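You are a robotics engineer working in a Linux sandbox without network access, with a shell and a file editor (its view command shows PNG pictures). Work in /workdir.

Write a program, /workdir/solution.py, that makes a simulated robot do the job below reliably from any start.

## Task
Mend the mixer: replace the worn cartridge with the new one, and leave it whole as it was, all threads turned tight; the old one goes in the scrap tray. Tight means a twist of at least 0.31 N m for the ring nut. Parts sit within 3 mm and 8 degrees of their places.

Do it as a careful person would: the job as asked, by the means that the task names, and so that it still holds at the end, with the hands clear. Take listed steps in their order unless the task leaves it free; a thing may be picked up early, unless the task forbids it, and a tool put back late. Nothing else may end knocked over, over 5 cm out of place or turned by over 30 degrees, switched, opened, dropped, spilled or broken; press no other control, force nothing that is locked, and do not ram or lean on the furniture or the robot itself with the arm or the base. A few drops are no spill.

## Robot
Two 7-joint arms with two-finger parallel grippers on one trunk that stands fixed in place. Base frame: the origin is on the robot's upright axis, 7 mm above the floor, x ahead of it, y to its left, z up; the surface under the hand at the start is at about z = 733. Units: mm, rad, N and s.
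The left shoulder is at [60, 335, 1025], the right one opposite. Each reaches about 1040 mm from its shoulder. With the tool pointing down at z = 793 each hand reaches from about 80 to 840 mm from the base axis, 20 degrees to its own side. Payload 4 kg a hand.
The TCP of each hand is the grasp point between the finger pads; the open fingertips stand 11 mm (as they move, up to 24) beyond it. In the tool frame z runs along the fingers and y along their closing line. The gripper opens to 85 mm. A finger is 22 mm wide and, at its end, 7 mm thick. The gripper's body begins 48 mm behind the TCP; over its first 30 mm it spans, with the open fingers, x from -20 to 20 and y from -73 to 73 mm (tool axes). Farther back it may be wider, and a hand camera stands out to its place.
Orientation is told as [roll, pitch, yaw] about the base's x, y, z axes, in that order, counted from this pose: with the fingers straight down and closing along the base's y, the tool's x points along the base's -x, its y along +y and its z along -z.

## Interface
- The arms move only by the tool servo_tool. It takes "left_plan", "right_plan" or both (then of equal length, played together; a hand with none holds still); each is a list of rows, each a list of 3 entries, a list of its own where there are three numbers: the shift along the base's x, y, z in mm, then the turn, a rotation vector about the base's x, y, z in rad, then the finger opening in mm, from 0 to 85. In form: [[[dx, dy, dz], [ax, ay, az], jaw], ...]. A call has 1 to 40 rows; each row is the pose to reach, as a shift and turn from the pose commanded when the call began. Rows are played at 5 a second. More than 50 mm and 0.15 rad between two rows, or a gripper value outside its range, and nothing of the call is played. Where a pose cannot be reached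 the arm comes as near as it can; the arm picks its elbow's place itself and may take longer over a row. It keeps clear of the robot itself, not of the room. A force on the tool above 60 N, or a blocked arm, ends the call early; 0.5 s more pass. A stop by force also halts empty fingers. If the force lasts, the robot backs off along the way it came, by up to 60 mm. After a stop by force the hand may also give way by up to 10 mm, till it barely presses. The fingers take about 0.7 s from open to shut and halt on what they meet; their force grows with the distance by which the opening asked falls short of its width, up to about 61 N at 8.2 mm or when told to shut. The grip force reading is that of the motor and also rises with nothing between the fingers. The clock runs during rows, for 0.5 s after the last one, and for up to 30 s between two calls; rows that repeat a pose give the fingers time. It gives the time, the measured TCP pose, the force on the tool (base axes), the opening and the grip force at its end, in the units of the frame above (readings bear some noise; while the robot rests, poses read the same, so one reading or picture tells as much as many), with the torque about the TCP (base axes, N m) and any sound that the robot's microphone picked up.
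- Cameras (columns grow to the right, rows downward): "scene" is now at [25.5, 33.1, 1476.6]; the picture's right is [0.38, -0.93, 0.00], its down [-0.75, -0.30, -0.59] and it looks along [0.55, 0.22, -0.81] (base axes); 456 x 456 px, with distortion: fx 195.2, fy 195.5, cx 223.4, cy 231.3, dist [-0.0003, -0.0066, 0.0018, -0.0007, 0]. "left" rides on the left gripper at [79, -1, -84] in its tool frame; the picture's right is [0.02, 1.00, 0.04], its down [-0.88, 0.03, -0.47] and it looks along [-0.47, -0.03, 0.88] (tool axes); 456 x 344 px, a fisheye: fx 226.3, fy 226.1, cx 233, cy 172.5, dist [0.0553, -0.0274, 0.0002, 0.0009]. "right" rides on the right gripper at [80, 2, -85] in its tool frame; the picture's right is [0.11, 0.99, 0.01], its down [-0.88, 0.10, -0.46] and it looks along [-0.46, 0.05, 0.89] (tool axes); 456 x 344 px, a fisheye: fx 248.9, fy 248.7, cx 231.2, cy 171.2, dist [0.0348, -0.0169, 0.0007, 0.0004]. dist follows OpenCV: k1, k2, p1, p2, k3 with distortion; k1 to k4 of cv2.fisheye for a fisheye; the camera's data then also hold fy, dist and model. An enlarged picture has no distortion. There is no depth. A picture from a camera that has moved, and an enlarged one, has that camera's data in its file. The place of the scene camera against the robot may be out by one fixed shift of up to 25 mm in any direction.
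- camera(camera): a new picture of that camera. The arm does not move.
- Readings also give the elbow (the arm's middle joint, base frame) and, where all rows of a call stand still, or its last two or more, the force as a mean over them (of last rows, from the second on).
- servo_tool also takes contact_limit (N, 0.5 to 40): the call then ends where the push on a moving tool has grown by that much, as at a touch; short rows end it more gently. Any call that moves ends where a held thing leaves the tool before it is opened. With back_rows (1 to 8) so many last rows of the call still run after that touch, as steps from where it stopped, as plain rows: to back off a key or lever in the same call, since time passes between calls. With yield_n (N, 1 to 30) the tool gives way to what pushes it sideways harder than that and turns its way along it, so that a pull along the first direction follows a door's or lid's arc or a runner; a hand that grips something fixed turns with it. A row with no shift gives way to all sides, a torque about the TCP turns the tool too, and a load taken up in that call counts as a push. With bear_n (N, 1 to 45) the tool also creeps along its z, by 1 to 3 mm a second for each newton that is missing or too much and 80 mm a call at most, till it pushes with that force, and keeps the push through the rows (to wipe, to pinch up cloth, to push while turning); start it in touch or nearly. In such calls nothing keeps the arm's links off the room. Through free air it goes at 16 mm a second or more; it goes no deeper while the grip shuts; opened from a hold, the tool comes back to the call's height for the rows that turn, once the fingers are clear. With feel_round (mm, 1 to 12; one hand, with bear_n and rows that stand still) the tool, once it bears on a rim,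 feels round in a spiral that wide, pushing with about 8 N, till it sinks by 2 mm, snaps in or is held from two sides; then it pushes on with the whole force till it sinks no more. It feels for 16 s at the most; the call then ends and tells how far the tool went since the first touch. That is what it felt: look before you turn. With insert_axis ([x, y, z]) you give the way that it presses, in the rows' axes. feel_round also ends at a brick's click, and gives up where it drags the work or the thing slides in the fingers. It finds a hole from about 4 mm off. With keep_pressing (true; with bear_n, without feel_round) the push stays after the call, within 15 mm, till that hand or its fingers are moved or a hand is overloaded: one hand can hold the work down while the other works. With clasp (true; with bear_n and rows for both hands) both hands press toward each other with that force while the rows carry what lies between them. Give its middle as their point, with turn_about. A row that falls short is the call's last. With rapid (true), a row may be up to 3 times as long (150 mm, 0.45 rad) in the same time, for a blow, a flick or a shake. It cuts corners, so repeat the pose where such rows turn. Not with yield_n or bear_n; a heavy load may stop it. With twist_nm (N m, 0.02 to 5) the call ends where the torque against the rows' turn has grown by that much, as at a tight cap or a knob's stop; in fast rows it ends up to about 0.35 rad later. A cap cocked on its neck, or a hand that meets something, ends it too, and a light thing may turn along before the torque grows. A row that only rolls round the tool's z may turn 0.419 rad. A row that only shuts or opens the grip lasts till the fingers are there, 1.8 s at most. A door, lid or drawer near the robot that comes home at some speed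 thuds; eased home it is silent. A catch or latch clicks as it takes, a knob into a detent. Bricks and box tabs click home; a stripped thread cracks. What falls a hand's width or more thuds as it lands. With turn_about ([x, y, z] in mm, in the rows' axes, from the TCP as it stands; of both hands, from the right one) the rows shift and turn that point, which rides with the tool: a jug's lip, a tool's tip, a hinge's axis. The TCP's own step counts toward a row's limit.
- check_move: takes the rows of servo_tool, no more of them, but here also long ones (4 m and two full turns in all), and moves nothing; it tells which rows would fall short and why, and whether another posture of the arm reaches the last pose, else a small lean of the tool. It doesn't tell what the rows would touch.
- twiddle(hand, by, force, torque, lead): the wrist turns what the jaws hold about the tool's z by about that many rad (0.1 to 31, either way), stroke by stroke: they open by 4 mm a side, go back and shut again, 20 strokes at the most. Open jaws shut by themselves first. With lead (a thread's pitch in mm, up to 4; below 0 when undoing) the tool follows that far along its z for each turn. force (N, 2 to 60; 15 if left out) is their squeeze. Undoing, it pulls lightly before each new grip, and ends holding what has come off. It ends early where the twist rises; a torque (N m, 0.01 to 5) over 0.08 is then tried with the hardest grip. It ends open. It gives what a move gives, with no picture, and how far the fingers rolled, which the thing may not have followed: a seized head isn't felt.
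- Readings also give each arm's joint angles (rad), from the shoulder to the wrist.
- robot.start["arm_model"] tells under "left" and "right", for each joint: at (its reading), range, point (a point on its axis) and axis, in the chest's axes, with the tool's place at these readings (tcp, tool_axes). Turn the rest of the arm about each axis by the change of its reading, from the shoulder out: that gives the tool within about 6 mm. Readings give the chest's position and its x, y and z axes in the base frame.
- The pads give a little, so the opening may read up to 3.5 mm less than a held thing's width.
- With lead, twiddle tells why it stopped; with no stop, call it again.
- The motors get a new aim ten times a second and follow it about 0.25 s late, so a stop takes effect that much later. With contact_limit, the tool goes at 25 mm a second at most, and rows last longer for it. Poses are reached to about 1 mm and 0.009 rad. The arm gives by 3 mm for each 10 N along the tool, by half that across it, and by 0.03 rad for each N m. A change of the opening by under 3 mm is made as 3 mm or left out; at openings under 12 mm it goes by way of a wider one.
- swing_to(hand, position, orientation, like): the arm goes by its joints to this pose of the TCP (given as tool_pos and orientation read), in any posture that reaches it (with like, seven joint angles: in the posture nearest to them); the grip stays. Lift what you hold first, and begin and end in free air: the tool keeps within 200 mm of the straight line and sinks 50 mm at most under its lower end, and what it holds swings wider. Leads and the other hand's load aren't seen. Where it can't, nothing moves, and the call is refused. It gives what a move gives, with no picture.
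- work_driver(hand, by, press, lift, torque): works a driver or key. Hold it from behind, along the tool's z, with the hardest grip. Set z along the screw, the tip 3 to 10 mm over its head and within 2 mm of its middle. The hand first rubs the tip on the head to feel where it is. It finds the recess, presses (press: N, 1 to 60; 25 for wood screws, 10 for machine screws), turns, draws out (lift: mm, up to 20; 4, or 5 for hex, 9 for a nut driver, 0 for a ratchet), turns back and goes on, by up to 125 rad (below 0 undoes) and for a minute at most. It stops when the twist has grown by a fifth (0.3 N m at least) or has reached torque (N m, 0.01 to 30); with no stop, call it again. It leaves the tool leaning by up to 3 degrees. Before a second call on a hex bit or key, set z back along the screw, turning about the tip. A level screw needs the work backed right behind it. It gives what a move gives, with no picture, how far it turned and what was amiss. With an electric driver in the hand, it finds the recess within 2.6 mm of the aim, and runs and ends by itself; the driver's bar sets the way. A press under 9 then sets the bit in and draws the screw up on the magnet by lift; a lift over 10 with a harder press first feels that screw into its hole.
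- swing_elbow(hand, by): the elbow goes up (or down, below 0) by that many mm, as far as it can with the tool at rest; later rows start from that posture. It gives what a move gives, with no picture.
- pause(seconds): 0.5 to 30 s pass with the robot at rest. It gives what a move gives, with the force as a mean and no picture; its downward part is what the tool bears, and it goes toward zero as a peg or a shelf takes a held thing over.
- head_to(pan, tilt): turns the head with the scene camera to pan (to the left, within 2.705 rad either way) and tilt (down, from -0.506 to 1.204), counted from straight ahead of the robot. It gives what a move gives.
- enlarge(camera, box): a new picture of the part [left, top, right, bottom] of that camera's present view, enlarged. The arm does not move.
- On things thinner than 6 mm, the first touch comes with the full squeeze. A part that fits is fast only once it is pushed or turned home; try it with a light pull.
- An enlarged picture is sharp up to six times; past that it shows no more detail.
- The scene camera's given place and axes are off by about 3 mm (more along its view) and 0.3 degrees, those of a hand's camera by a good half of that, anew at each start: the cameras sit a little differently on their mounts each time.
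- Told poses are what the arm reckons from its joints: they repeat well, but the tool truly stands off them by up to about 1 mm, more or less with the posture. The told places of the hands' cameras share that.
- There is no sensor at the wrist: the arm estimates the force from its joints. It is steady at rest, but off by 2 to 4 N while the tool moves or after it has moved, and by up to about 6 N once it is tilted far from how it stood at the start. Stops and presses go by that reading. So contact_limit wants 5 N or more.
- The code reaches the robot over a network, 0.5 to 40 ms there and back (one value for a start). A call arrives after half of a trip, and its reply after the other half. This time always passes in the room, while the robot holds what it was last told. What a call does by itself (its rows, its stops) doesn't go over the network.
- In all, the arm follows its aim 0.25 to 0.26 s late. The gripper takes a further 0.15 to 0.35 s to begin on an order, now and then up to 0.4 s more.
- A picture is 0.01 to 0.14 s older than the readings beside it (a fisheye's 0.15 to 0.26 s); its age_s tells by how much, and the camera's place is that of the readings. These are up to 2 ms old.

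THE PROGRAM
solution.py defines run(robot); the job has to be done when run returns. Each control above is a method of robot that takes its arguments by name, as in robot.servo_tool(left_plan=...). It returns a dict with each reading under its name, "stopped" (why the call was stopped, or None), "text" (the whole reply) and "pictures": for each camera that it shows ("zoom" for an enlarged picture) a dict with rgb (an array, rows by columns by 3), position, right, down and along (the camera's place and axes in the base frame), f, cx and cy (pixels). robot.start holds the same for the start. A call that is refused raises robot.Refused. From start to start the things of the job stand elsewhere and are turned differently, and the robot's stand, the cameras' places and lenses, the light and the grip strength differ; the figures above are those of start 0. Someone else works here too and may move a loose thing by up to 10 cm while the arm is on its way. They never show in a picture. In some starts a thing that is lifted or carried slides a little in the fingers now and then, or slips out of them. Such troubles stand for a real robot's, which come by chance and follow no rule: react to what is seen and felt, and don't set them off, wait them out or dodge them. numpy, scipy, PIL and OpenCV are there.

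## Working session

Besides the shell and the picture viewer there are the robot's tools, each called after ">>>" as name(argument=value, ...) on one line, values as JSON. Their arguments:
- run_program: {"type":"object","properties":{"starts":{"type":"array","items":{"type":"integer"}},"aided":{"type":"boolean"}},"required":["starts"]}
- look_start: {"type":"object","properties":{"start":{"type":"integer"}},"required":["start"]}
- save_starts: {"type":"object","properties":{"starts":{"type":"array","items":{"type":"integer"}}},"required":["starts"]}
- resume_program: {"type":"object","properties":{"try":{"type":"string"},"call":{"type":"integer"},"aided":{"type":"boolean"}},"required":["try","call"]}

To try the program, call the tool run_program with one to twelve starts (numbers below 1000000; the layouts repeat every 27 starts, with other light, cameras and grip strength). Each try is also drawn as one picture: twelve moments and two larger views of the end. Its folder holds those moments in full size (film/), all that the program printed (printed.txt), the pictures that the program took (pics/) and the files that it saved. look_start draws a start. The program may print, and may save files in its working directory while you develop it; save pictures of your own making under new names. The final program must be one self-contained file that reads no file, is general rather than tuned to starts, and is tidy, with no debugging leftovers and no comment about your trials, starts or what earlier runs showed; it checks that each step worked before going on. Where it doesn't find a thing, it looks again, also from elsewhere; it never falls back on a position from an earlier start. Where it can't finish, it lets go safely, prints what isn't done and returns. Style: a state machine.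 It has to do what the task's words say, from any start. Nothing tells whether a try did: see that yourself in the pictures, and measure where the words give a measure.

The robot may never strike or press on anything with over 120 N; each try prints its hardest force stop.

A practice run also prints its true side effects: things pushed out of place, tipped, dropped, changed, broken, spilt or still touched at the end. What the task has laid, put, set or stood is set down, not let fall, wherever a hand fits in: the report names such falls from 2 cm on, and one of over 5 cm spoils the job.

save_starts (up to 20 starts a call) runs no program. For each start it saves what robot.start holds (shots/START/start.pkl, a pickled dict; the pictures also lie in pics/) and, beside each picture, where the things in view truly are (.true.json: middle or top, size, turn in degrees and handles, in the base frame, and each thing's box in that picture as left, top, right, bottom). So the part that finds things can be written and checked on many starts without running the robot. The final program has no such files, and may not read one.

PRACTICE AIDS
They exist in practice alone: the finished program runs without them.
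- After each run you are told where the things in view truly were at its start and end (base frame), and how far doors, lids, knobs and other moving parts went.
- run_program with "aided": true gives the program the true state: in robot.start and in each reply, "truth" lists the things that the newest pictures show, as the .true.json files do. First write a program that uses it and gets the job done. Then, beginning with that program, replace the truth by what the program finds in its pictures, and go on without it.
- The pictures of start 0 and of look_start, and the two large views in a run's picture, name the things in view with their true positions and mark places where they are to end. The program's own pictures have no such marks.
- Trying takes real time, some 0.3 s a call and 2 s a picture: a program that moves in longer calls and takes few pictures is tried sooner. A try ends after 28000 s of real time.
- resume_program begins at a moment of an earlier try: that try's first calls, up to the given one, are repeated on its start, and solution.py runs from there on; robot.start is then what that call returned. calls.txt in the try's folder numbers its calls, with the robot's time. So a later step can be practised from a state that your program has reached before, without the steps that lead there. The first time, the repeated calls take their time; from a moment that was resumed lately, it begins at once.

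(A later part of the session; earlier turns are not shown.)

```bash
cd /workdir && cat dev/src/f_bench.py
```

```text
# ---------------------------------------------------------------- what is seen on the table

class Bench:
    """What is known of the table and the things on it, and how pictures add to that."""

    CELL = 5
    LOW, HIGH = np.array([200, -1100]), np.array([1200, 1100])
    FAIR_FIT, GOOD_FIT = 0.3, 0.4

    def __init__(self):
        self.lever = Part("lever", LEVER, is_black, seat=120.3, hold=8, waist=51.4, foot=8,
                          lift=40, snug=12, tug=3, sag=0.049)
        self.ring = Part("stop ring", RING, is_red, seat=118.3, hold=6, waist=27.8, foot=2,
                         lift=40, snug=6.5, tug=3)
        self.dome = Part("dome cover", DOME, is_black, seat=95.4, hold=7.5, waist=51.6, foot=7.5,
                         lift=55, snug=7, tug=13)
        self.nut = Part("ring nut", NUT, is_brass, seat=97.6, hold=6, waist=45.6, foot=6,
                        lift=53, snug=7, tug=8)
        self.worn = Part("worn cartridge", CARTRIDGE, is_tan, seat=71.2, hold=41.5, waist=22.9,
                         foot=15, lift=46, snug=26, tug=18, push=50)
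        self.new = replace(self.worn, name="new cartridge", colour=is_blue, place=Place.UNKNOWN)
        self.parts = [self.lever, self.ring, self.dome, self.nut, self.worn, self.new]
        self.mixer = self.tray = None
        self.ruled_out = []         # places where a lost part only seemed to be
        self.size, self.level = 1.0, 733.0
        xs, ys = (np.arange(low, high, self.CELL) for low, high in zip(self.LOW, self.HIGH))
        self.cells = grid(xs, ys, [0]).reshape(len(xs), len(ys), 3)
        self.bare = np.zeros(self.cells.shape[:2])          # distance to the bare table's border
        self.back = np.full(self.cells.shape[:2], np.inf)   # distance to what stands behind

    def body(self, part, pose=None):
        return Body(part.shape, part.pose if pose is None else pose, self.size)

    def centre(self, part):
        return apply(part.pose, part.middle * self.size * UP)

    def footing(self, part):
        """The point under a loose part's middle: on the table, or on what it is perched on."""
        lowest = self.body(part).pieces()[0].skin()[:, 2].min()
        perched = lowest > self.level + 50 and self.at_mixer(part.pose, 150)
        return np.append(self.centre(part)[:2], lowest if perched else self.level)

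    def stance(self, part):
        """The held part's pose when put down with its middle over the origin."""
        pose = part.pose if part.fallen else upright((0, 0, 0), heading(part.pose))
        x, y, _ = apply(pose, part.middle * self.size * UP)
        return shift(-x, -y, -self.body(part, pose).skin()[:, 2].min()) @ pose

    def seat(self, part):
        return self.mixer @ shift(z=part.seat * self.size)

    def seated(self, part):
        up = shift(z=part.middle)
        return self.body(part, self.seat(part) @ up @ turn(y=-part.sag) @ inv(up))

    def stack(self, but=None):
        """The mixer and the parts that are on it."""
        if self.mixer is None:
            return []
        return [Body(MIXER, self.mixer, self.size)] + [
            self.seated(p) for p in self.parts if p.place is Place.MIXER and p is not but]

    def loose(self, but=None):
        return [self.tray] * (self.tray is not None) + [
            self.body(p) for p in self.parts
            if p.place in (Place.TABLE, Place.TRAY) and p is not but]

    def held(self):
        return [self.body(p) for p in self.parts if p.place is Place.HAND]

    def at_mixer(self, pose, reach=20):
        return norm(pose[:2, 3] - self.mixer[:2, 3]) < reach

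    def in_tray(self, part):
        floor = self.tray.pieces()[0]
        return floor.distance(np.append(self.centre(part)[:2], self.tray.pose[2, 3] + 2)) < -1

    def at(self, chart, points):
        index = np.rint((points[..., :2] - self.LOW) / self.CELL).astype(int)
        return chart[tuple(np.clip(index, 0, np.array(chart.shape) - 1).T)]

    def room(self, points, bodies):
        """Distance from each point to these bodies and to whatever leans at the table's back."""
        height = points[:, 2] - self.level
        back = self.at(self.back, points - np.outer(height, [0.25, 0, 0]))
        return np.min([np.maximum(back, height - 310), *(b.distance(points) for b in bodies)], 0)

    # the survey

    def chart(self, views):
        """Maps the bare table, and what stands behind it, from wide views."""
        cells = self.cells + self.level * UP
        bare = np.any([view.sample(view.bare, cells) for view in views], 0)
        known = np.any([b.distance(cells) < 20 for b in self.stack() + self.loose()], 0)
        bulk = ndimage.distance_transform_edt(~(bare | known)) * self.CELL > 30
        bulk &= np.logical_or.accumulate(bare)
        self.bare = ndimage.distance_transform_edt(bare | known) * self.CELL
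        self.back = ndimage.distance_transform_edt(~bulk) * self.CELL - 30

    def find_mixer(self, views):
        """Looks for a slim dark column and fits the mixer's shape there."""
        spots = grid(np.arange(350, 950, 6), np.arange(-800, 800, 6), [self.level])
        score = np.zeros(len(spots))
        for view in views:
            dark = is_black(*view.tones) & ~view.cover()
            aside = unit(np.cross(UP, spots - view.eye))
            for height, offset in grid(np.arange(20, 150, 25), [-45, -15, 0, 15, 45]):
                hits = view.sample(dark, spots + offset * aside + height * UP)
                score += hits * (1 if abs(offset) < 25 else -0.8)
        for _ in range(3):
            spot = spots[np.argmax(score)]
            score[norm(spots - spot) < 50] = 0
            self.mixer = shift(*spot)
            column = [body.pieces()[0] for body in self.stack()]
            fit = Fit(views, column, self.mixer, [5, 5, 8, 0, 0, 0],
                      moves(around(16, 4), around(12, 4), around(16, 4)), 8)
            self.mixer = best_turn(views, Body(MIXER, fit.motion @ self.mixer), tolerance=6)
            fit = Fit(views, self.stack(), self.mixer, [5, 5, 8, 0, 0, 0.1], catch=8)
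            self.mixer = fit.motion @ self.mixer
            if fit.support > 0.25:
                self.level = self.mixer[2, 3]
                return True
        self.mixer = None
        return False

    def patches(self, view, colour, height, area, but=(), amid=0.15):
        """Patches of a colour and at least that area, laid at this height.

        They are ranked by the share of table round them, which must be over amid.
        """
        hiding = [*(body if colour is is_black else body.pieces()[0] for body in self.stack()),
                  *(self.body(p) for p in self.parts if p.place in (Place.TABLE, Place.HAND)), *but]
        label, count = ndimage.label(ndimage.binary_opening(
            colour(*view.tones) & ~view.cover(hiding)))
        ground = view.bare | view.cover(self.stack() + self.loose() + hiding)
        found = []
        for patch in (label == k + 1 for k in range(count)):
            points = view.on_level(np.argwhere(patch)[:, ::-1], self.level + height)
            if np.sum(view.pixels_per_mm(points)**-2) > area:
                away = ndimage.distance_transform_edt(~patch)
                found.append((ground[(away > 5) & (away < 18)].mean(), points))
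        return [points for share, points in sorted(found, key=first)[::-1] if share > amid]

    def find_tray(self, view):
        """Takes a red patch of its size amid the table for the tray. True if it is all in view."""
        for patch in self.patches(view, is_red, 25, 1500, amid=0.4):
            centre, sides, angle = cv2.minAreaRect(patch[:, :2].astype(np.float32))
            if 45 < min(sides) and max(sides) < 200:
                pose = upright((*centre, self.level), math.radians(angle))
                self.tray = Body(tray_shape(*sides), pose)
                return min(sides) > 95 and max(sides) > 128
        return False

    def footings(self, part, view):
        """Points on which the part may rest: under patches of its colour, or on the mixer."""
        but = [Body(self.tray.shape, self.tray.pose, 1.05)] if part.colour is is_red else []
        for patch in self.patches(view, part.colour, min(part.middle, 17), part.radius**2, but)[:5]:
            if np.ptp(patch, axis=0).max() < 150:
                yield np.append(np.median(patch[:, :2], 0), self.level)
        if self.at_mixer(view.pose, 200):
            perches = [(0, 0, max(part.seat, 103)), (-55, 0, 71), (-95, 0, 71)]
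            yield from apply(self.mixer, self.size * np.array(perches))

    def find_part(self, part, arm, view):
        """Looks closely wherever this wide view suggests that the part may be."""
        for footing in filter(self.is_open, self.footings(part, view)):
            support = self.see_stance(part, [arm.zoom(footing + 12 * UP, 70)], footing)
            clutter = 0.2 * (footing[2] > self.level)
            if support > self.FAIR_FIT + clutter and self.is_open(self.footing(part)):
                part.place = Place.TABLE
                return True
        return False

    def is_open(self, footing):
        return self.at(self.back, footing) > 0 and all(
            norm(footing - other) > 20 for other in self.ruled_out)

    # close looks

    def see_stance(self, part, views, footing):
        """Fits the part resting near this point, any way up. Returns how well it fits."""
        def guess(tip, yaw):
            height = max(part.middle * abs(math.cos(tip)), part.radius * math.sin(tip))
            pivot = shift(*footing + (height * self.size + 5 * abs(math.sin(2 * tip))) * UP)
            stance = turn(z=yaw) @ turn(y=tip) @ shift(z=-part.middle * self.size)
            outline = Outline(views[:1], [core.moved(pivot @ stance)], pivot)
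            support, move = outline.best_move(3, wide)
            return support, pivot @ move, stance

        def attempt(pivot, stance):
            supports = []
            for view, play, search in zip(views, (1, 0.2), (near, sightwise(views[0], pivot, 6))):
                fit = Fit([view], [core.moved(pivot @ stance)], pivot,
                          np.repeat([5 * play**0.5, 0.15 * play], 3), search, 2.5, others)
                pivot = fit.motion @ pivot
                supports.append(fit.support)
            pose = pivot @ stance
            return np.mean(supports) - self.doubt(part, pose, views[-1]), pose

        core, others = self.body(part, np.eye(4)).pieces()[0], self.stack() + self.loose(but=part)
        wide, near = moves(around(28, 2), around(28, 2)), moves(around(4, 1), around(4, 1))
        tips = np.arange(5 if part is self.ring else 9) * math.pi / 8   # the ring has no top side
        guesses = [guess(tip, yaw) for tip in tips for yaw
                   in np.linspace(0, math.tau, round(1 + 19 * math.sin(tip)), endpoint=False)]
        likeliest = [guesses[0], guesses[-1], *sorted(guesses[1:-1], key=first)[-8:]]
        support, pose = max((attempt(pivot, stance) for _, pivot, stance in likeliest), key=first)
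        part.pose = best_turn(views[-1:], self.body(part, pose), others) if part.keyed else pose
        return support

    def doubt(self, part, pose, view):
        """What speaks against this pose: being askew, inside something or short of its colour."""
        skin = self.body(part, pose).pieces()[0].skin()
        sunk = np.mean(self.room(skin, self.stack() + self.loose(but=part)) < -1)
        coloured = view.sample(part.colour(*view.tones), 0.9 * skin + 0.1 * skin.mean(0)).mean()
        return 0.05 * abs(math.sin(2 * tilt(pose))) + 0.5 * sunk + max(0.3 - 1.5 * coloured, 0)

    def see_part(self, part, view, reach):
        """Fits a loose part near where it is thought to be. True if it is there."""
        others = self.stack() + self.loose(but=part)
        body, pivot = self.body(part), shift(*self.centre(part))
        if in_sight(body.skin(), view.eye, self.stack()).mean() < 0.4:
            return True             # under the spout, the earlier look has to do
        tipped = tilt(body.pose) > 0.05
        fit = Fit([view], body.pieces()[:1], pivot, np.repeat([3, 0.08 * tipped], 3),
                  moves(around(reach, 1.2), around(reach, 1.2)), 2, others)
        body = body.moved(fit.motion)
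        if part.keyed:
            body.pose = best_turn([view], body, others)
            fit = Fit([view], [body], fit.motion @ pivot, [1, 1, 1, 0, 0, 0.05], others=others)
            body = body.moved(fit.motion)
        if fit.support > self.GOOD_FIT:
            part.pose = body.pose
        return fit.support > self.GOOD_FIT

    def see_held(self, part, view, tool):
        """Fits the part in the fingers, where it may have slid or tilted. True if it is there."""
        axis, closing = part.pose[:3, 2], tool[:3, 1]
        across = unit(np.cross(closing, axis))
        pivot = frame(np.column_stack([across, np.cross(axis, across), axis]),
                      apply(part.pose, (part.foot if part.fallen else part.hold) * UP))
        squared = pivot @ turn(x=math.asin(closing @ axis))     # by the pads
        body = self.body(part).moved(squared @ inv(pivot))
        yaws = around(0.06, 0.03) if part.keyed else [0]
        spread = [2, 0.5, 2, 0.004, 0.05, 0.08 * part.keyed]
        near = moves(around(3, 1), [0], around(3, 1), around(0.06, 0.06), yaws)
        far = moves(around(9, 1.5), [0], around(12, 1.5), around(0.42, 0.06))
        fit = likelier(*(Fit([view], [body], squared, spread, search, 2) for search in (near, far)))
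        if fit.support > self.GOOD_FIT:
            part.pose = fit.motion @ body.pose
        return fit.support > self.GOOD_FIT

    def see_mixer(self, view, but=None, reach=3):
        """Fits the mixer, leaving out a part that may not be in its seat."""
        others = self.held() + ([self.seated(but)] if but else [])
        top = shift(z=110 * self.size)
        pivot = self.mixer @ top
        fit = Fit([view], self.stack(but), pivot, [2, 2, 3, 0.004, 0.004, 0.02],
                  sightwise(view, pivot, reach), 2, others)
        if fit.support < self.FAIR_FIT:
            raise Setback("the mixer is not seen where it should be")
        seen = fit.motion @ pivot
        self.mixer = upright(seen[:3, 3], heading(seen)) @ inv(top)

    def see_mounted(self, part, view):
        """Fits the part on the mixer, at any height over its seat. True if it is there."""
        def attempt(heights):
            search = moves(around(1, 1), around(1, 1), heights, yaw=around(0.15 * part.keyed, 0.03))
            return Fit([view], [body], body.pose @ shift(z=part.hold),
                       [0.5, 0.5, 0.7, 0.02, 0.02, 0.05 * part.keyed], search,
                       others=self.stack(but=part))

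        self.see_mixer(view, but=part)
        body = self.seated(part)
        fit = likelier(attempt(around(1, 1)), attempt(np.arange(2, part.lift - 8)))
        if fit.support > self.GOOD_FIT:
            part.pose = fit.motion @ body.pose
        return fit.support > self.GOOD_FIT

    def see_seated(self, part, view):
        """True if the part is home, judged more strictly across the line of sight than along."""
        if not self.see_mounted(part, view):
            return False
        seated = self.seated(part).pose
        aside = np.cross(part.pose[:3, 3] - seated[:3, 3], unit(seated[:3, 3] - view.eye))
        return norm(aside) < 1.6 and close(part.pose, seated, 3.5, 0.12)

    def measure_mixer(self, views):
        """Finds the size at which close views from two sides put the mixer in the same place."""
        rays = []
        for view in views:
            self.see_mixer(view, reach=15)
            self.mixer = best_turn([view], self.stack()[0], self.stack()[1:], 1.5)
            self.see_mixer(view)
            rays.append(apply(self.mixer, 135 * self.size * UP) - view.eye)
        spread = rays[0] - rays[1]
        growth = (views[1].eye - views[0].eye) @ spread / (spread @ spread)
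        if abs(self.size * growth - 1) > 0.12:
            raise Setback("two views of the mixer disagree")
        self.size *= growth
        tops = [view.eye + growth * ray for view, ray in zip(views, rays)]
        self.mixer[:3, 3] = np.mean(tops, 0) - 135 * self.size * UP
        self.level = self.mixer[2, 3]
```

```bash
cd /workdir && cat dev/src/g_plan.py; cat dev/debug.py
```

```text
# ---------------------------------------------------------------- choosing grips, places and ways

def cheapest(options, surcharge):
    """Of (cost, *choice) options the one whose cost plus surcharge(*choice) is least.

    Returns that sum and the choice, or infinity and None.
    """
    best = math.inf, None
    for cost, *choice in sorted(options, key=first):
        if cost >= best[0]:
            break
        best = min(best, (cost + surcharge(*choice), choice), key=first)
    return best


def covers_top(grip):
    """True if this grip leaves no room for another hand at the part's top."""
    return grip[2, 2] < -0.1


class Planner:
    """Picks tool poses that an arm reaches and that keep the hand clear of other things.

    A grip is the pose of the tool in the frame of the part that it holds.
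    """

    PLAY = 16                       # by which the open fingers are wider than a part
    RELAY = 6.0                     # cost of putting a part down on the way and taking it anew

    def __init__(self, bench, arms):
        self.bench, self.arms = bench, arms

    @property
    def worker(self):
        """The arm that works at the mixer."""
        return self.nearest(self.bench.mixer[:3, 3])

    def nearest(self, point):
        return min(self.arms, key=lambda arm: norm(arm.shoulder - point))

    def opening(self, part):
        return round(part.width * self.bench.size + self.PLAY)

    def backed(self, tool, rise):
        """The tool pose drawn back that high: straight up at the mixer, else along the fingers."""
        if self.bench.at_mixer(tool):
            return shift(z=rise) @ tool
        return tool @ shift(z=rise / min(tool[2, 2], -0.5))

    def strain(self, arm, part, pose, grip):
        """How awkward it is to take the part from this pose, or put it there, with this grip."""
        bench, tool, hand = self.bench, pose @ grip, hand_skin(self.opening(part))
        hover = self.backed(tool, part.lift)
        if not (arm.reaches(tool) and arm.reaches(hover)):
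            return math.inf
        if apply(tool, hand[hand[:, 2] < -18])[:, 2].min() < bench.level + 6:
            return math.inf
        load = bench.body(part, inv(grip)).skin()[::4]
        way = [tool, between(tool, hover, 0.5), hover, shift(z=30) @ hover]
        points = np.concatenate([apply(step, hand) for step in way]
                                + [apply(step, load) for step in way[2:]])
        points[:, 2] = np.maximum(points[:, 2], bench.level + 9)    # low floors do not count
        others = bench.loose(but=part) + bench.stack() * (not bench.at_mixer(pose, 2))
        room = bench.room(points, others).min()
        if room < 3:
            return math.inf
        return 15 / min(room, 25) - 0.6 + 2 * max(abs(arm.spin(tool)) - 2.15, 0)

    def grip(self, part, pose, yaw, lean=0.0, roll=0.0):
        """The grip with the ends of the pads on the part, from above with these angles."""
        fallen = tilt(pose) > FALLEN
        height, width = (part.foot, 2 * part.radius) if fallen else (part.hold, part.waist)
        point = upright(apply(pose, height * self.bench.size * UP), yaw) @ turn(x=roll)
        rise = (11 - PAD_CORNER) * abs(math.sin(lean)) + 22 * abs(roll)
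        rise -= 0.4 * part.radius * math.sin(tilt(pose)) * fallen       # well round a lying part
        depth = fingertip(width * self.bench.size) - PAD_CORNER
        return inv(pose) @ point @ tool_pose(rise * UP, 0, lean) @ shift(z=-depth)

    def grips(self, part, pose):
        """(cost, grip) of the ways to hold the part there; cheapest is upright, facing the key."""
        fallen = tilt(pose) > FALLEN
        facing = heading(pose) if abs(pose[2, 2]) > 0.98 else math.atan2(pose[1, 2], pose[0, 2])
        skew = 0.3 if fallen and part.shape is CARTRIDGE else 0.14      # that the pads put right
        for twist, lean, roll in grid(TURNS, around(1.05, 0.15), around(0.3 * fallen, 0.15)):
            grip = self.grip(part, pose, facing + math.pi + twist, lean, roll)
            lengthwise, crosswise, axial = np.abs(grip[:3, 1])
            on_handle = part.shape is LEVER and (crosswise if fallen else lengthwise) > 0.55
            if axial < skew and not on_handle:
                relay = self.RELAY * (fallen and covers_top(grip))
                yield 0.4 * abs(twist) + 8 * (abs(lean) + axial) + 12 * abs(roll) + relay, grip

    def goals(self, part, place):
        """(cost, pose) of the ways in which the part may end up in that place."""
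        if place is Place.TRAY:
            floor, stance = apply(self.bench.tray.pose, 4 * UP), self.bench.stance(part)
            return [(0.05 * abs(angle), upright(floor, angle) @ stance) for angle in TURNS]
        return [(2 * abs(angle), self.bench.seat(part) @ turn(z=angle))
                for angle in ([0] if part.keyed else TURNS)]

    def delivery(self, arm, grip, part, place):
        """Cost and [pose of the part] of putting it in that place with this arm and grip."""
        key_hidden = part.keyed and abs(wrap(heading(grip) - math.pi)) > 0.9
        if place is Place.MIXER and (arm is not self.worker or key_hidden or part.fallen):
            return math.inf, None
        return cheapest(self.goals(part, place), lambda pose: self.strain(arm, part, pose, grip))

    def handling(self, part, place, tug=0):
        """The best arm and grip for the part in that place, and for pulling on it that hard."""
        def surcharge(arm, grip):
            weakness = max(tug - arm.strength(pose @ grip), 0)
            return self.strain(arm, part, pose, grip) + weakness

        pose = min(self.goals(part, place), key=first)[1]
        options = [(cost + (arm is not self.worker), arm, grip) for cost, grip
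                   in self.grips(part, pose) for arm in self.arms
                   if arm is self.worker or place is not Place.MIXER]
        _, choice = cheapest(options, surcharge)
        if choice is None:
            raise Setback(f"no hand reaches the place of the {part.name} {place.value}")
        return choice

    def pick(self, part, place):
        """The best arm and grip for taking the part from the table toward that place."""
        def surcharge(arm, grip):
            strain = self.strain(arm, part, part.pose, grip)
            if strain == math.inf:
                return strain
            elsewhere = not close(arm.aim, self.backed(part.pose @ grip, part.lift), 8, 0.2)
            return strain + elsewhere + min(self.delivery(arm, grip, part, place)[0], self.RELAY)

        _, choice = cheapest([(cost + arm.resting, arm, grip) for cost, grip
                              in self.grips(part, part.pose) for arm in self.arms], surcharge)
        if choice is None:
            raise Setback(f"no hand gets at the {part.name}")
        return choice

    def parking(self, arm, grip, part, place):
        """A free pose on the table from which the held part can later go on to that place."""
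        def surcharge(spot, angle):
            pose = upright(spot, angle) @ stance
            if not all(user.reaches(pose @ hold) for user, hold in users):
                return math.inf
            points = apply(pose, skin)
            if bench.at(bench.bare, points).min() < 20 or bench.room(points, others).min() < 35:
                return math.inf
            return 3 * sum(self.strain(user, part, pose, hold) for user, hold in users)

        bench, stance = self.bench, self.bench.stance(part)
        anew = arm, inv(stance) @ hanging(stance @ grip)
        users = [(arm, grip), anew if part.fallen else self.handling(part, place)]
        others, skin = bench.stack() + bench.loose(), bench.body(part, np.eye(4)).skin()
        spots = bench.cells[::4, ::4].reshape(-1, 3) + bench.level * UP
        spots = spots[(bench.at(bench.bare, spots) > 45) & (bench.room(spots, others) > 60)]
        costs = norm(spots[:, :2] - part.pose[:2, 3]) / 150
        for user, _ in users:
            costs += np.maximum(np.abs(norm(spots[:, :2] - user.shoulder[:2]) - 510) - 100, 0) / 40
        costs += np.maximum(130 - bench.at(bench.back, spots), 0) / 50
        _, choice = cheapest([(cost + 0.5 * abs(angle), spot, angle) for cost, spot
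                              in zip(costs, spots) for angle in TURNS[1::2]], surcharge)
        if choice is None:
            raise Setback(f"there is no free place for the {part.name}")
        return upright(*choice) @ stance

    def lowest_clear(self, tools):
        """How far these tool poses have to be raised to be clear of everything."""
        points = np.concatenate([apply(tool, hand_skin(85)) for tool in tools])
        others = self.bench.stack() + self.bench.loose()
        rise = 0
        while self.bench.room(points + rise * UP, others).min() < 20:
            rise += 20
        return rise

    def meeting(self, giver, held, part):
        """The part's pose at a hand-over, its top toward the other hand, and that hand's grip."""
        tool = (shift(460, 0, self.bench.level + 150) @ turn(x=giver.outward * math.pi / 2)
                @ tool_pose((0, 0, 0), math.pi))
        grips = [self.grip(part, np.eye(4), heading(held) + side * math.pi / 2)
                 for side in (-1, 1)]
        grip = max(grips, key=lambda grip: (tool @ inv(grip) @ held @ giver.mount)[2, 3])
        rise = self.lowest_clear([hand @ shift(z=-back) for hand in (tool, tool @ inv(grip) @ held)
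                                  for back in range(0, 400, 50)])
        return shift(z=rise) @ tool @ inv(grip), grip

    def viewpoints(self, arm, point, height, aside):
        """Two clear tool poses, that high over the point and aside, that see it from two sides."""
        def option(spin):
            tool = arm.drawn_in(tool_pose(above, outward + spin) @ shift(x=aside))
            while rise := self.lowest_clear([tool]):
                tool = arm.drawn_in(shift(z=rise) @ tool)
            eye = (tool @ arm.mount)[:3, 3]
            return spin, in_sight(point + circle(15, 0, 12), eye, self.bench.stack()).mean(), tool

        def merit(pair):
            (spin_a, seen_a, _), (spin_b, seen_b, _) = pair
            return 3 * (seen_a + seen_b) - abs(spin_a + 1.4) / 3 - abs(spin_b - 1.4) / 3

        above = point + height * UP
        outward = arm.bearing(tool_pose(above)) + math.pi
        pairs = combinations(map(option, around(2.1, 0.7)), 2)
        return [tool for _, _, tool in max(pairs, key=merit)]

    def stroke(self, arm, direction):
        """How far the hand at the nut can turn that way."""
        nut, angle = self.bench.nut, 0.0
        grip = inv(self.bench.seat(nut)) @ arm.aim
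        while abs(angle) < 2.7:
            pose = self.bench.seat(nut) @ turn(z=angle + 0.2 * direction)
            if self.strain(arm, nut, pose, grip) > 1.5 or arm.spin(pose @ grip) * direction > 1.9:
                break
            angle += 0.2 * direction
        return angle

    def route(self, arm, goal):
        """The lowest way to the goal on which the hand and its load pass over everything."""
        load = [apply(inv(arm.pose), body.skin()[::3]) for body in self.bench.held() if not arm.jaw]
        skin = np.concatenate([hand_skin(round(max(arm.gap, arm.jaw))), *load])
        others = self.bench.stack() + self.bench.loose()
        for height in max(arm.aim[2, 3], goal[2, 3]) + np.arange(0, 400, 12):
            corners = arm.route(goal, height)
            poses = [between(a, b, share) for a, b in zip(corners, corners[1:-1])
                     for share in np.linspace(0, 1, 2 + int(np.dot(apart(a, b), [0.06, 6])))]
            points = np.concatenate([apply(pose, skin) for pose in poses])
            if self.bench.room(points, others).min() > 18:
                return corners
        raise Setback("there is no clear way")




# ======== development only ========
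import builtins, pickle, time, traceback, sys
np.set_printoptions(precision=2, suppress=True, linewidth=200)
def log(*a):
    with open('log.txt', 'a') as f: builtins.print(*a, file=f)
def print(*a):
    log('PRINT', *a)
    m = str(a[0])[:90]
    if m.startswith('Not done'):
        if 'nd' in SEEN: return
        SEEN['nd'] = 1
    if 'mended' in m or m.startswith('Not done'): builtins.print('mended' if 'mended' in m else m[:50])
    SEEN[m] = 1
SEEN = {}
class Spy:
    def __init__(s, robot): s._r = robot; s.start = robot.start; s.Refused = robot.Refused; s.n = 0; s.t = 0
    def __getattr__(s, name):
        def call(**kw):
            s.n += 1
            r = getattr(s._r, name)(**kw)
            side = kw.get('hand') or ('left' if 'left_plan' in kw else 'right')
            if name in ('servo_tool', 'swing_to', 'swing_elbow', 'pause'):
                s.t = r['time_s']
                plan = kw.get(side + '_plan')
                opts = {k: v for k, v in kw.items() if k in ('contact_limit', 'twist_nm', 'bear_n', 'feel_round')}
                extra = {k: str(v)[:90] for k, v in r.items() if not k.startswith(('left_', 'right_', 'chest', 'head', 'stopped')) and 'joints allow' not in k and k not in ('text', 'pictures', 'truth', 'time_s')}
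                f = lambda v, n=1: ' '.join(f'{x:.{n}f}' for x in v)
                log(f' #{s.n} {name[:5]} {side[0]} t{s.t}', f'{len(plan)}x[{f(plan[-1][0])}|{f(plan[-1][1], 2)}|{plan[-1][2]:.0f}]' if plan else '', opts or '', '->', f(r[side + '_tool_pos']), '|', f(r[side + '_orientation'], 3), 'F', f(r[side + '_wrist_force']), 'Tz', r[side + '_torque'][2], 'gap', r[side + '_finger_gap'], 'q', f(r[side + '_joint angles']), ('STOP ' + r['stopped'][:60]) if r['stopped'] else '', extra or '')
            elif name == 'check_move':
                if 'short' in r['text']: log(f' #{s.n} check', r['text'])
            else: log(f' #{s.n}', name)
            for x in r.get('truth') or []:
                if 'centre' in x:
                    key = (x['centre'], x['yaw'], x['tilt'], x['foot_top_z'])
                    if SEEN.get(x['name']) != key: SEEN[x['name']] = key; log('      T', x['name'], *key)
            return r
        return call
VIEWS = []
_view = View.__init__
def _vinit(s, picture, *a, **k):
    _view(s, picture, *a, **k); s.n = SPY.n
View.__init__ = _vinit
_fit = Fit.__init__
def _finit(s, views, bodies, pivot, spread, search=None, catch=1.5, others=()):
    t = time.process_time(); _fit(s, views, bodies, pivot, spread, search, catch, others)
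    if sys._getframe(1).f_code.co_name in ('attempt', '<genexpr>'): return
    who = sys._getframe(1).f_code.co_name; d = inv(pivot) @ s.motion @ pivot
    log(f'    fit {who} sup {s.support:.2f} d', d[:3, 3], 'deg', np.degrees(turn_between(np.eye(4), d)), 'at', (s.motion @ bodies[0].pose)[:3, 3], f'yaw {math.degrees(heading(s.motion @ bodies[0].pose)):.1f} cpu {time.process_time() - t:.1f}')
    v = views[-1]
    if not hasattr(v, 'im'): v.im = (255 * (v.rgb[..., ::-1] / 255) ** 0.7).astype(np.uint8).copy()
    for _, P, n, sc in Outline([v], [b.moved(s.motion) for b in bodies], np.eye(4), others).samples:
        uv = v.project(P); way, w = v.match(uv, n)
        for p, d in zip(uv, norm(way)):
            cv2.circle(v.im, tuple(np.rint(p * 8).astype(int).tolist()), 8, (0, 255, 0) if d < max(1.5, 0.35 * sc) else (0, 0, 255), -1, cv2.LINE_AA, 3)
    v.k = getattr(v, 'k', 0) + 1
    cv2.putText(v.im, f'{v.n} {who} {s.support:.2f}', (3, 14 + 14 * v.k), 0, 0.45, (255, 0, 255), 1)
    cv2.imwrite(f'fit_{v.n:03d}.jpg', v.im)
Fit.__init__ = _finit
_stance = Bench.see_stance
def _see_stance(s, part, views, footing):
    r = _stance(s, part, views, footing); log(f'    stance {len(views)} sup {r:.2f} footing', footing.round(), 'centre', s.centre(part).round(), f'tilt {math.degrees(tilt(part.pose)):.0f}'); return r
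Bench.see_stance = _see_stance
_likelier = likelier
def likelier(a, b):
    log(f'    likelier {sys._getframe(1).f_code.co_name} {a.support:.2f} {b.support:.2f}'); return _likelier(a, b)
_see_load = Repair.see_load
def _sl(s, view):
    _see_load(s, view); d = inv(s.first_grip) @ s.grip; log('    slid', d[:3, 3].round(1), np.degrees(turn_between(np.eye(4), d)).round())
Repair.see_load = _sl
def _wrap(name):
    f = getattr(Repair, name)
    def g(s):
        log(f'== {name} {s.part.name if s.errands else ""} call {SPY.n} t {SPY.t} cpu {time.process_time():.0f} size {s.bench.size:.4f} level {s.bench.level:.1f}')
        if name == 'measure':
            b = s.bench; pickle.dump((b.bare, b.back), open('chart.pkl', 'wb'))
            im = np.zeros(b.bare.shape + (3,), np.uint8); im[b.bare > 0] = 200; im[b.back < 0, 2] = 255
            im[np.min([x.distance(b.cells + (b.level + 2) * UP) for x in b.stack() + b.loose()], 0) < 2] = (0, 150, 0)
            cv2.imwrite('chart.png', im[::-1, ::-1][:, 60:-60])
        return f(s)
    setattr(Repair, name, g)
for _s in State:
    if _s is not State.END: _wrap(_s.name.lower())
def run(robot):
    global SPY
    SPY = Spy(robot); t = time.time()
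    try: Repair(SPY).run()
    except Exception: log(traceback.format_exc()); builtins.print(traceback.format_exc()[-500:])
    log('real', time.time() - t, 'cpu', time.process_time())
```

```bash
cd /workdir && cat dev/src/h_job.py
```

```text
# ---------------------------------------------------------------- the job

class State(Enum):
    PREPARE = auto()
    SURVEY = auto()
    MEASURE = auto()
    CHOOSE = auto()
    TAKE_OFF = auto()
    UNSCREW = auto()
    PICK_UP = auto()
    LIFT = auto()
    HAND_OVER = auto()
    PARK = auto()
    SCRAP = auto()
    FIT = auto()
    SCREW = auto()
    SNAP = auto()
    LET_GO = auto()
    RECOVER = auto()
    FIND = auto()
    INSPECT = auto()
    GIVE_UP = auto()
    WITHDRAW = auto()
    END = auto()


class Repair:
    """The state machine. Each state is the method of its name and returns the next state."""

    SETBACKS, ROUNDS = 10, 50       # borne in one errand
    PITCH = 1.5
    TIGHT, AMPLE = 0.36, 0.6        # twist that the ring nut must be felt to take, and that aimed at

    def __init__(self, robot):
        self.robot = robot
        self.arms = [Arm(robot, side) for side in ("left", "right")]
        self.bench = bench = Bench()
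        self.planner = Planner(bench, self.arms)
        covers = [bench.lever, bench.ring, bench.dome, bench.nut]
        self.errands = [*((part, Place.TABLE) for part in covers), (bench.worn, Place.TRAY),
                        *((part, Place.MIXER) for part in [bench.new, *reversed(covers)])]
        self.grip = self.first_grip = None      # as it is now, and as the part was taken
        self.surveyed = False
        self.setbacks = self.rounds = 0

    def run(self):
        state = State.PREPARE
        while state is not State.END:
            try:
                state = getattr(self, state.name.lower())()
            except (Setback, self.robot.Refused) as trouble:
                print(f"Setback in {state.name}: {trouble}")
                state = self.after_setback(state)
        for part, place in self.errands:
            print(f"Not done: putting the {part.name} {place.value} (now {part.place.value}).")
        if not self.errands:
            print("The mixer is mended and the worn cartridge is in the scrap tray.")

    def after_setback(self, state):
        self.setbacks += 1
        if state in (State.GIVE_UP, State.WITHDRAW):
            return State.WITHDRAW if state is State.GIVE_UP else State.END
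        if self.setbacks > self.SETBACKS:
            return State.GIVE_UP
        return State.RECOVER if self.surveyed else State.SURVEY

    @property
    def part(self):
        return self.errands[0][0]

    @property
    def home(self):
        """Where the present part is to be at the end."""
        return Place.TRAY if self.part is self.bench.worn else Place.MIXER

    @property
    def span(self):
        """The radius that a picture of the present part has to take in."""
        return 80 if self.part is self.bench.lever else 50

    @property
    def other_arm(self):
        return next(arm for arm in self.arms if arm is not self.arm)

    def errand_done(self):
        part, place = self.errands.pop(0)
        print(f"The {part.name} is {place.value}.")
        self.setbacks = self.rounds = 0
        return State.CHOOSE

    # states

    def prepare(self):
        for arm in self.arms:
            if arm.gap < 84:
                arm.set_jaw(85)
            arm.calibrate()
        for arm in self.arms:
            arm.move(tool_pose((470, arm.pose[1, 3], 1100), heading(arm.pose), 0.4))
        return State.SURVEY

    def survey(self):
        bench, views, tray_seen = self.bench, [], False
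        for _, view in self.lookouts():
            views.append(view)
            if len(views) > 1 and bench.find_mixer(views):
                break
        else:
            raise Setback("the mixer is not found")
        for arm, view in self.lookouts():
            views.append(view)
            tray_seen = tray_seen or bench.find_tray(view)
            if bench.new.place is Place.UNKNOWN:
                bench.find_part(bench.new, arm, view)
            if tray_seen and bench.new.place is Place.TABLE:
                overhead = islice(self.lookouts(bench.mixer[:2, 3]), 3)
                bench.chart(views + [view for _, view in overhead])
                return State.MEASURE
        raise Setback(f"the {'new cartridge' if tray_seen else 'scrap tray'} is not found")

    def measure(self):
        self.bench.measure_mixer(self.side_views(apply(self.bench.mixer, 100 * UP), 100, 0, 90))
        self.surveyed = True
        return State.CHOOSE

    def choose(self):
        if not self.errands:
            return State.WITHDRAW
        self.rounds += 1
        if self.rounds > self.ROUNDS:
            return State.GIVE_UP
        if self.part.place is Place.MIXER:
            return State.TAKE_OFF
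        if self.part.place is Place.UNKNOWN:
            return State.FIND
        if self.part.place is self.errands[0][1]:
            return self.errand_done()
        if self.part.place is Place.TABLE:
            return State.PICK_UP
        if self.errands[0][1] is Place.TABLE or not self.deliverable():
            return State.HAND_OVER if self.part.fallen and not covers_top(self.grip) else State.PARK
        return State.SCRAP if self.home is Place.TRAY else State.FIT

    def take_off(self):
        bench, part = self.bench, self.part
        arm, grip = self.planner.handling(part, Place.MIXER, part.tug)
        self.travel(arm, shift(z=part.lift) @ bench.seat(part) @ grip, self.planner.opening(part))
        if not bench.see_mounted(part, self.mixer_view()):
            raise Setback(f"the {part.name} is not seen on the mixer")
        tool = upright(part.pose[:3, 3], heading(part.pose)) @ grip
        self.descend(tool)
        self.take(arm, tool, part.width)
        return State.UNSCREW if part is bench.nut else State.LIFT

    def unscrew(self):
        """Turns the nut back under a light pull until it follows that pull."""
        arm, height, turned = self.arm, self.arm.aim[2, 3], 0.0
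        while turned < 8 * math.tau:
            angle = self.planner.stroke(arm, 1)
            before = arm.pose[2, 3]
            if angle and arm.revolve(self.bench.mixer[:3, 3], angle, rise=4.5):
                raise Setback("the ring nut does not turn")
            if arm.pose[2, 3] - before > 2.5:
                arm.slide(shift(z=8) @ arm.aim, 3, contact_limit=Arm.TOUCH)
                if arm.pose[2, 3] - before > 9:
                    return State.LIFT
            turned += max(angle, 0.5)
            self.regrip(-1, height + min(self.PITCH * turned / math.tau, 5))
        raise Setback("the ring nut does not come off")

    def pick_up(self):
        """Hovers and looks until the part is seen right under the hand, then takes it."""
        part = self.part
        for looks in range(6):
            arm, grip = self.planner.pick(part, self.home)
            hover = self.planner.backed(part.pose @ grip, part.lift)
            if looks and close(arm.aim, hover, 8, 0.35):
                break
            self.travel(arm, hover, self.planner.opening(part))
            self.see_loose(12)
        else:
            raise Setback(f"the {part.name} is not seen the same way twice")
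        tool = part.pose @ grip
        for distance in (0.6 * part.lift, 0):
            self.descend(self.planner.backed(tool, distance))
            self.see_loose(2)
        self.take(arm, tool, part.width)
        return State.LIFT

    def lift(self):
        arm, part = self.arm, self.part
        goal = self.planner.backed(arm.aim, part.lift)
        for _ in range(3):
            if not arm.slide(goal, 6) or not self.holding():
                break
            arm.lower_elbow()
        else:
            part.tug *= 1.5
            raise Setback(f"the {part.name} does not come up")
        part.place = Place.HAND
        self.feel_load()
        self.see_load(self.part_view())
        return State.CHOOSE

    def hand_over(self):
        """Rights a part that was picked up lying: the other hand takes it from its top side."""
        giver, taker, part = self.arm, self.other_arm, self.part
        pose, grip = self.planner.meeting(giver, self.grip, part)
        offer, waiting = pose @ self.grip, pose @ grip @ shift(z=-220)
        self.travel(giver, hanging(offer))
        try:
            giver.move(offer)
            self.follow(taker, hanging(waiting), 85)
            taker.move(waiting)
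            taker.move(pose @ grip @ shift(z=-50))
            self.bench.see_part(part, taker.zoom(self.bench.centre(part), self.span), 8)
            tool = frame(pose[:3, :3], part.pose[:3, 3]) @ grip
            taker.move(tool @ shift(z=-45))
            taker.slide(tool, 5, contact_limit=12)
            self.take(taker, tool, part.waist)
        finally:
            empty = self.other_arm
            empty.set_jaw(85)
            if not empty.resting:
                empty.slide(empty.drawn_in(empty.aim @ shift(z=-150)), 20)
                empty.move(hanging(empty.aim))
            self.retire(empty)
            self.arm.move(hanging(self.arm.aim))
        self.feel_load()
        return State.PARK

    def park(self):
        self.set_down(self.planner.parking(self.arm, self.grip, self.part, self.home))
        return State.CHOOSE

    def scrap(self):
        bench, part = self.bench, self.part
        self.see_tray(self.destination() @ self.grip)
        self.set_down(self.destination())
        self.see_tray(part.pose @ self.grip)
        if not bench.in_tray(part):
            raise Setback(f"the {part.name} is not seen in the scrap tray")
        part.place = Place.TRAY
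        return self.errand_done()

    def fit(self):
        bench, arm, part = self.bench, self.arm, self.part
        for _ in range(4):
            hover = shift(z=part.lift) @ self.destination() @ self.grip
            self.travel(arm, hover)
            view = self.mixer_view()
            self.see_load(view)
            bench.see_mixer(view)
            if not self.deliverable():
                return State.CHOOSE
            goal = self.destination() @ self.grip
            if close(shift(z=part.lift) @ goal, hover, 3, 0.1):
                break
        arm.move(shift(z=part.lift - 5) @ goal)
        arm.heard = ""
        short = self.press(goal, Arm.TOUCH)
        if short > part.snug:
            arm.slide(arm.aim, 1, bear_n=10, feel_round=3)
            arm.aim = arm.pose
            goal[:2, 3] = arm.pose[:2, 3]
            short = self.press(goal, Arm.TOUCH)
        if short > part.snug:
            raise Setback(f"the {part.name} catches {short:.0f} mm over its seat")
        if part is bench.nut:
            return State.SCREW
        arm.bear_down(part.push, goal[2, 3] - 4)
        return State.SNAP if part is bench.dome and "snap" not in arm.heard else State.LET_GO

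    def screw(self):
        """Runs the nut down under a light push, stroke by stroke, until it is tight."""
        arm, centre = self.arm, self.bench.mixer[:3, 3]
        home = (self.bench.seat(self.part) @ self.grip)[2, 3]
        height, turned, stops = arm.pose[2, 3], 0.0, 0
        self.part.place = Place.MIXER
        arm.slide(shift(z=-2) @ arm.aim, 2)
        while turned < 8 * math.tau:
            angle = self.planner.stroke(arm, -1)
            stopped = angle and arm.revolve(centre, angle, rise=-2, twist_nm=self.TIGHT)
            stops = stops + 1 if stopped else 0
            if (stopped or arm.twist > self.TIGHT) and (self.tighten() or stops > 3):
                return State.LET_GO
            turned += max(-angle, 0.5)
            self.regrip(1, max(height - self.PITCH * turned / math.tau, home))
        raise Setback("the ring nut does not come tight")

    def snap(self):
        """Presses the dome home with the fingertips on its top, where they cannot slip."""
        arm, size = self.arm, self.bench.size
        top = apply(self.bench.seat(self.part), (2 * self.part.middle * size + fingertip(30)) * UP)
        tool = tool_pose(top, heading(arm.aim))
        self.release(Place.MIXER)
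        arm.set_jaw(30 * size)
        arm.move(shift(z=15) @ tool)
        self.press(tool, Arm.TOUCH)
        arm.bear_down(50, top[2] - 8)
        if "snap" not in arm.heard and self.setbacks < 2:
            raise Setback(f"the {self.part.name} does not snap home")
        return State.LET_GO

    def let_go(self):
        self.release(Place.MIXER)
        if not self.bench.see_seated(self.part, self.mixer_view()):
            raise Setback(f"the {self.part.name} is not seen in its seat")
        return self.errand_done()

    def recover(self):
        if self.part.place is Place.HAND:
            self.arm.set_jaw(self.arm.jaw)
            self.part.pose = self.arm.pose @ inv(self.grip)
            if self.holding():
                self.rise()
                return State.CHOOSE if self.setbacks % 3 else State.PARK
        self.release(Place.UNKNOWN)
        return State.FIND

    def find(self):
        bench, part = self.bench, self.part
        last = bench.mixer if part.pose is None else part.pose
        if bench.at_mixer(last, 50) and self.setbacks % 4:
            arm, grip = self.planner.handling(part, Place.MIXER)
            self.travel(arm, shift(z=part.lift) @ bench.seat(part) @ grip, 85)
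            if bench.see_mounted(part, self.mixer_view()):
                part.place = Place.MIXER
                return State.CHOOSE
        for arm, view in self.lookouts(last[:2, 3]):
            if bench.find_part(part, arm, view):
                return State.INSPECT
        part.pose = None
        bench.ruled_out.clear()
        raise Setback(f"the {part.name} is not found")

    def inspect(self):
        """Makes sure, from close by, which way up a part lies that has been found again."""
        bench, footing = self.bench, self.bench.footing(self.part)
        views = self.side_views(bench.centre(self.part), 70, 30, self.span)
        if bench.see_stance(self.part, views, footing) < bench.GOOD_FIT:
            bench.ruled_out.append(footing)
            raise Setback(f"the {self.part.name} is not seen from close by")
        bench.ruled_out.clear()
        return State.PICK_UP

    def give_up(self):
        """Puts a held part down: in a free place, or else on whatever is under it."""
        arm = self.arm
        if self.bench.held():
            with suppress(Setback):
                self.rise()
                self.park()
        if self.bench.held() and self.holding():
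            table = shift(z=self.bench.level - arm.aim[2, 3]) @ arm.aim
            arm.slide(table, 5, contact_limit=Arm.TOUCH)
        if arm.jaw == 0:
            self.release(Place.UNKNOWN if self.bench.held() else self.part.place)
        return State.WITHDRAW

    def withdraw(self):
        self.retire(self.other_arm)
        self.retire(self.arm)
        return State.END

    # what the states share

    def retire(self, arm):
        if not arm.resting:
            lack = self.bench.level + 375 - arm.aim[2, 3]
            if lack > 40:
                arm.move(arm.drawn_in(shift(z=lack) @ arm.aim))
            arm.rest()

    def travel(self, arm, goal, opening=None):
        """Takes this arm to the goal, with the other one out of its way."""
        self.arm = arm
        self.retire(self.other_arm)
        self.follow(arm, goal, opening)

    def follow(self, arm, goal, opening):
        """Follows a clear way to the goal, from the arm's rest if its posture does not allow it."""
        corners = [goal]
        arm.jaw = arm.jaw if opening is None else opening
        if not close(arm.aim, goal, 15, 0.3):
            corners = self.planner.route(arm, goal)
            if (arm.contorted and arm.jaw) or not arm.can_follow(corners):
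                self.retire(arm)
                self.feel_load()
                corners = self.planner.route(arm, goal)
                if not arm.can_follow(corners):
                    arm.refused.append(goal)
                    raise Setback("the arm cannot follow the way")
        arm.resting = False
        for corner in corners:
            if not close(arm.aim, corner, 0.5, 0.005):
                arm.move(corner)
                self.feel_load()

    def lookouts(self, near=None):
        """Wide views, and the arm of each: from where the hands are or near, then from all over."""
        spots = list(grid([500, 700], [0, 280, -280, 560, -560]))
        if near is None:
            yield from ((arm, arm.view()) for arm in reversed(self.arms))
        else:
            spots = [near, *sorted(spots, key=lambda spot: norm(spot - near))]
        for x, y in spots:
            arm = self.arm if y * self.arm.outward > -100 else self.arms[int(y < 0)]
            tool = tool_pose((x, y, self.bench.level + 340))
            yaw = arm.bearing(tool) + (1.5 if self.setbacks % 4 < 2 else -1.5)
            self.travel(arm, arm.drawn_in(tool_pose(tool[:3, 3], yaw)), 85)
            yield arm, arm.view()

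    def side_views(self, point, height, aside, radius):
        """Close views of the point from two sides, with the hand that high over it and aside."""
        arm, views = self.planner.nearest(point), []
        for tool in self.planner.viewpoints(arm, point, height, aside):
            self.travel(arm, tool, 85)
            views.append(arm.zoom(point, radius))
        return views

    def mixer_view(self):
        part = self.part
        height = max(part.seat + part.hold, 105) + 18 * (part.place is Place.HAND)
        return self.arm.zoom(apply(self.bench.mixer, height * self.bench.size * UP), 58)

    def part_view(self):
        return self.arm.zoom(self.bench.centre(self.part), self.span)

    def deliverable(self):
        """True if the held part has not slid far, and can be brought home as it is gripped."""
        cost, _ = self.planner.delivery(self.arm, self.grip, self.part, self.home)
        return cost < math.inf and close(self.grip, self.first_grip, 9, 0.5)

    def destination(self):
        """The pose in which the held part can be brought home as it is gripped."""
        _, choice = self.planner.delivery(self.arm, self.grip, self.part, self.home)
        if choice is None:
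            raise Setback(f"the {self.part.name} cannot be put {self.home.value} as it is held")
        return choice[0]

    def holding(self):
        return self.arm.jaw == 0 and self.arm.gap > 0.3 * self.part.width

    def feel_load(self):
        """Keeps the pose of a held part up to date, and checks that it is still held."""
        if not self.bench.held():
            return
        if not self.holding():
            raise Setback(f"the {self.part.name} slipped out of the fingers")
        tips = [(0, side * (self.arm.gap / 2 + 2), fingertip(self.arm.gap)) for side in (-1, 1)]
        while self.bench.body(self.part, inv(self.grip)).distance(tips).max() < 0:
            self.grip = self.grip @ shift(z=-1)     # the fingers are on a thinner piece of it
        self.part.pose = self.arm.pose @ inv(self.grip)

    def see_load(self, view):
        if not self.bench.see_held(self.part, view, self.arm.pose):
            raise Setback(f"the {self.part.name} is not seen in the fingers")
        self.grip = inv(self.part.pose) @ self.arm.pose

    def see_loose(self, reach):
        if not self.bench.see_part(self.part, self.part_view(), reach):
            raise Setback(f"the {self.part.name} is not seen where it should be")

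    def see_tray(self, tool):
        """Looks at the tray from over this tool pose in it."""
        self.travel(self.arm, self.arm.drawn_in(tool @ shift(-55, 0, -125)))
        if not self.bench.find_tray(self.arm.view()):
            raise Setback("the scrap tray is not seen where it was")

    def descend(self, tool):
        arm = self.arm
        arm.move(self.planner.backed(tool, arm.aim[2, 3] - tool[2, 3] - 5))
        if arm.slide(tool, 5, contact_limit=10) and not close(arm.pose, tool, 3, 0.1):
            raise Setback(f"the fingers meet something over the {self.part.name}")

    def grasp(self, arm, width):
        arm.set_jaw(0)
        if not -3 < arm.gap - width * self.bench.size < 2 + 2 * self.part.fallen:
            raise Setback(f"the fingers miss the {self.part.name}")

    def take(self, arm, tool, width):
        self.grasp(arm, width)
        self.arm = arm
        self.grip = self.first_grip = inv(self.part.pose) @ tool

    def regrip(self, direction, height):
        """Lets the nut go, turns the hand back that way and grips again at this height."""
        arm = self.arm
        arm.slide(shift(z=height - arm.aim[2, 3]) @ arm.aim, 5)
        arm.set_jaw(self.part.width * self.bench.size + 12)
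        angle = self.planner.stroke(arm, direction)
        if angle:
            arm.revolve(self.bench.mixer[:3, 3], angle, step=0.3, rapid=True)
        self.grasp(arm, self.part.width)

    def tighten(self):
        """Turns the nut on in small steps, reading the twist at rest. True if it is tight."""
        twists = []
        for _ in range(14):
            self.arm.revolve(self.bench.mixer[:3, 3], -0.035, rest=2)
            twists.append(self.arm.twist)
            peak = np.mean(sorted(twists)[-3:])     # pads that slip give an uneven twist
            if len(twists) >= 3 and not 0.15 < peak < self.AMPLE:
                break
        if peak > self.TIGHT:
            print(f"The ring nut has taken a twist of {peak:.2f} N m.")
        return peak > self.TIGHT

    def press(self, goal, force):
        """Pushes down toward the goal up to that force. Returns how far over it the hand stays."""
        self.arm.slide(shift(z=-2 - 0.7 * force) @ goal, 4, contact_limit=force)
        short = self.arm.pose[2, 3] - goal[2, 3]
        if self.arm.pose[2, 3] - self.arm.aim[2, 3] > 1:
            self.arm.slide(shift(z=short) @ goal, 5)
        self.feel_load()
        return short

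    def rise(self):
        """Lifts the hand clear of where it worked."""
        arm = self.arm
        if arm.aim[2, 3] < self.bench.level + 220:
            arm.slide(arm.drawn_in(self.planner.backed(arm.aim, self.part.lift)), 10)
            self.feel_load()

    def release(self, place):
        self.arm.set_jaw(max(self.planner.opening(self.part), self.arm.gap + 8 * self.holding()))
        self.part.place = place
        self.rise()

    def set_down(self, pose):
        arm, part = self.arm, self.part
        self.travel(arm, shift(z=25) @ pose @ self.grip)
        with suppress(Setback):         # unseen, it is put down by feel alone
            self.see_load(self.part_view())
            arm.move(shift(z=10) @ pose @ self.grip)
        goal = pose @ self.grip
        if self.press(goal, Arm.TOUCH) > 7 and self.press(goal, Arm.TOUCH) > 7:
            raise Setback(f"something is in the way of the {part.name}")
        self.release(Place.TABLE)
        self.see_loose(12)


def run(robot):
    Repair(robot).run()
```

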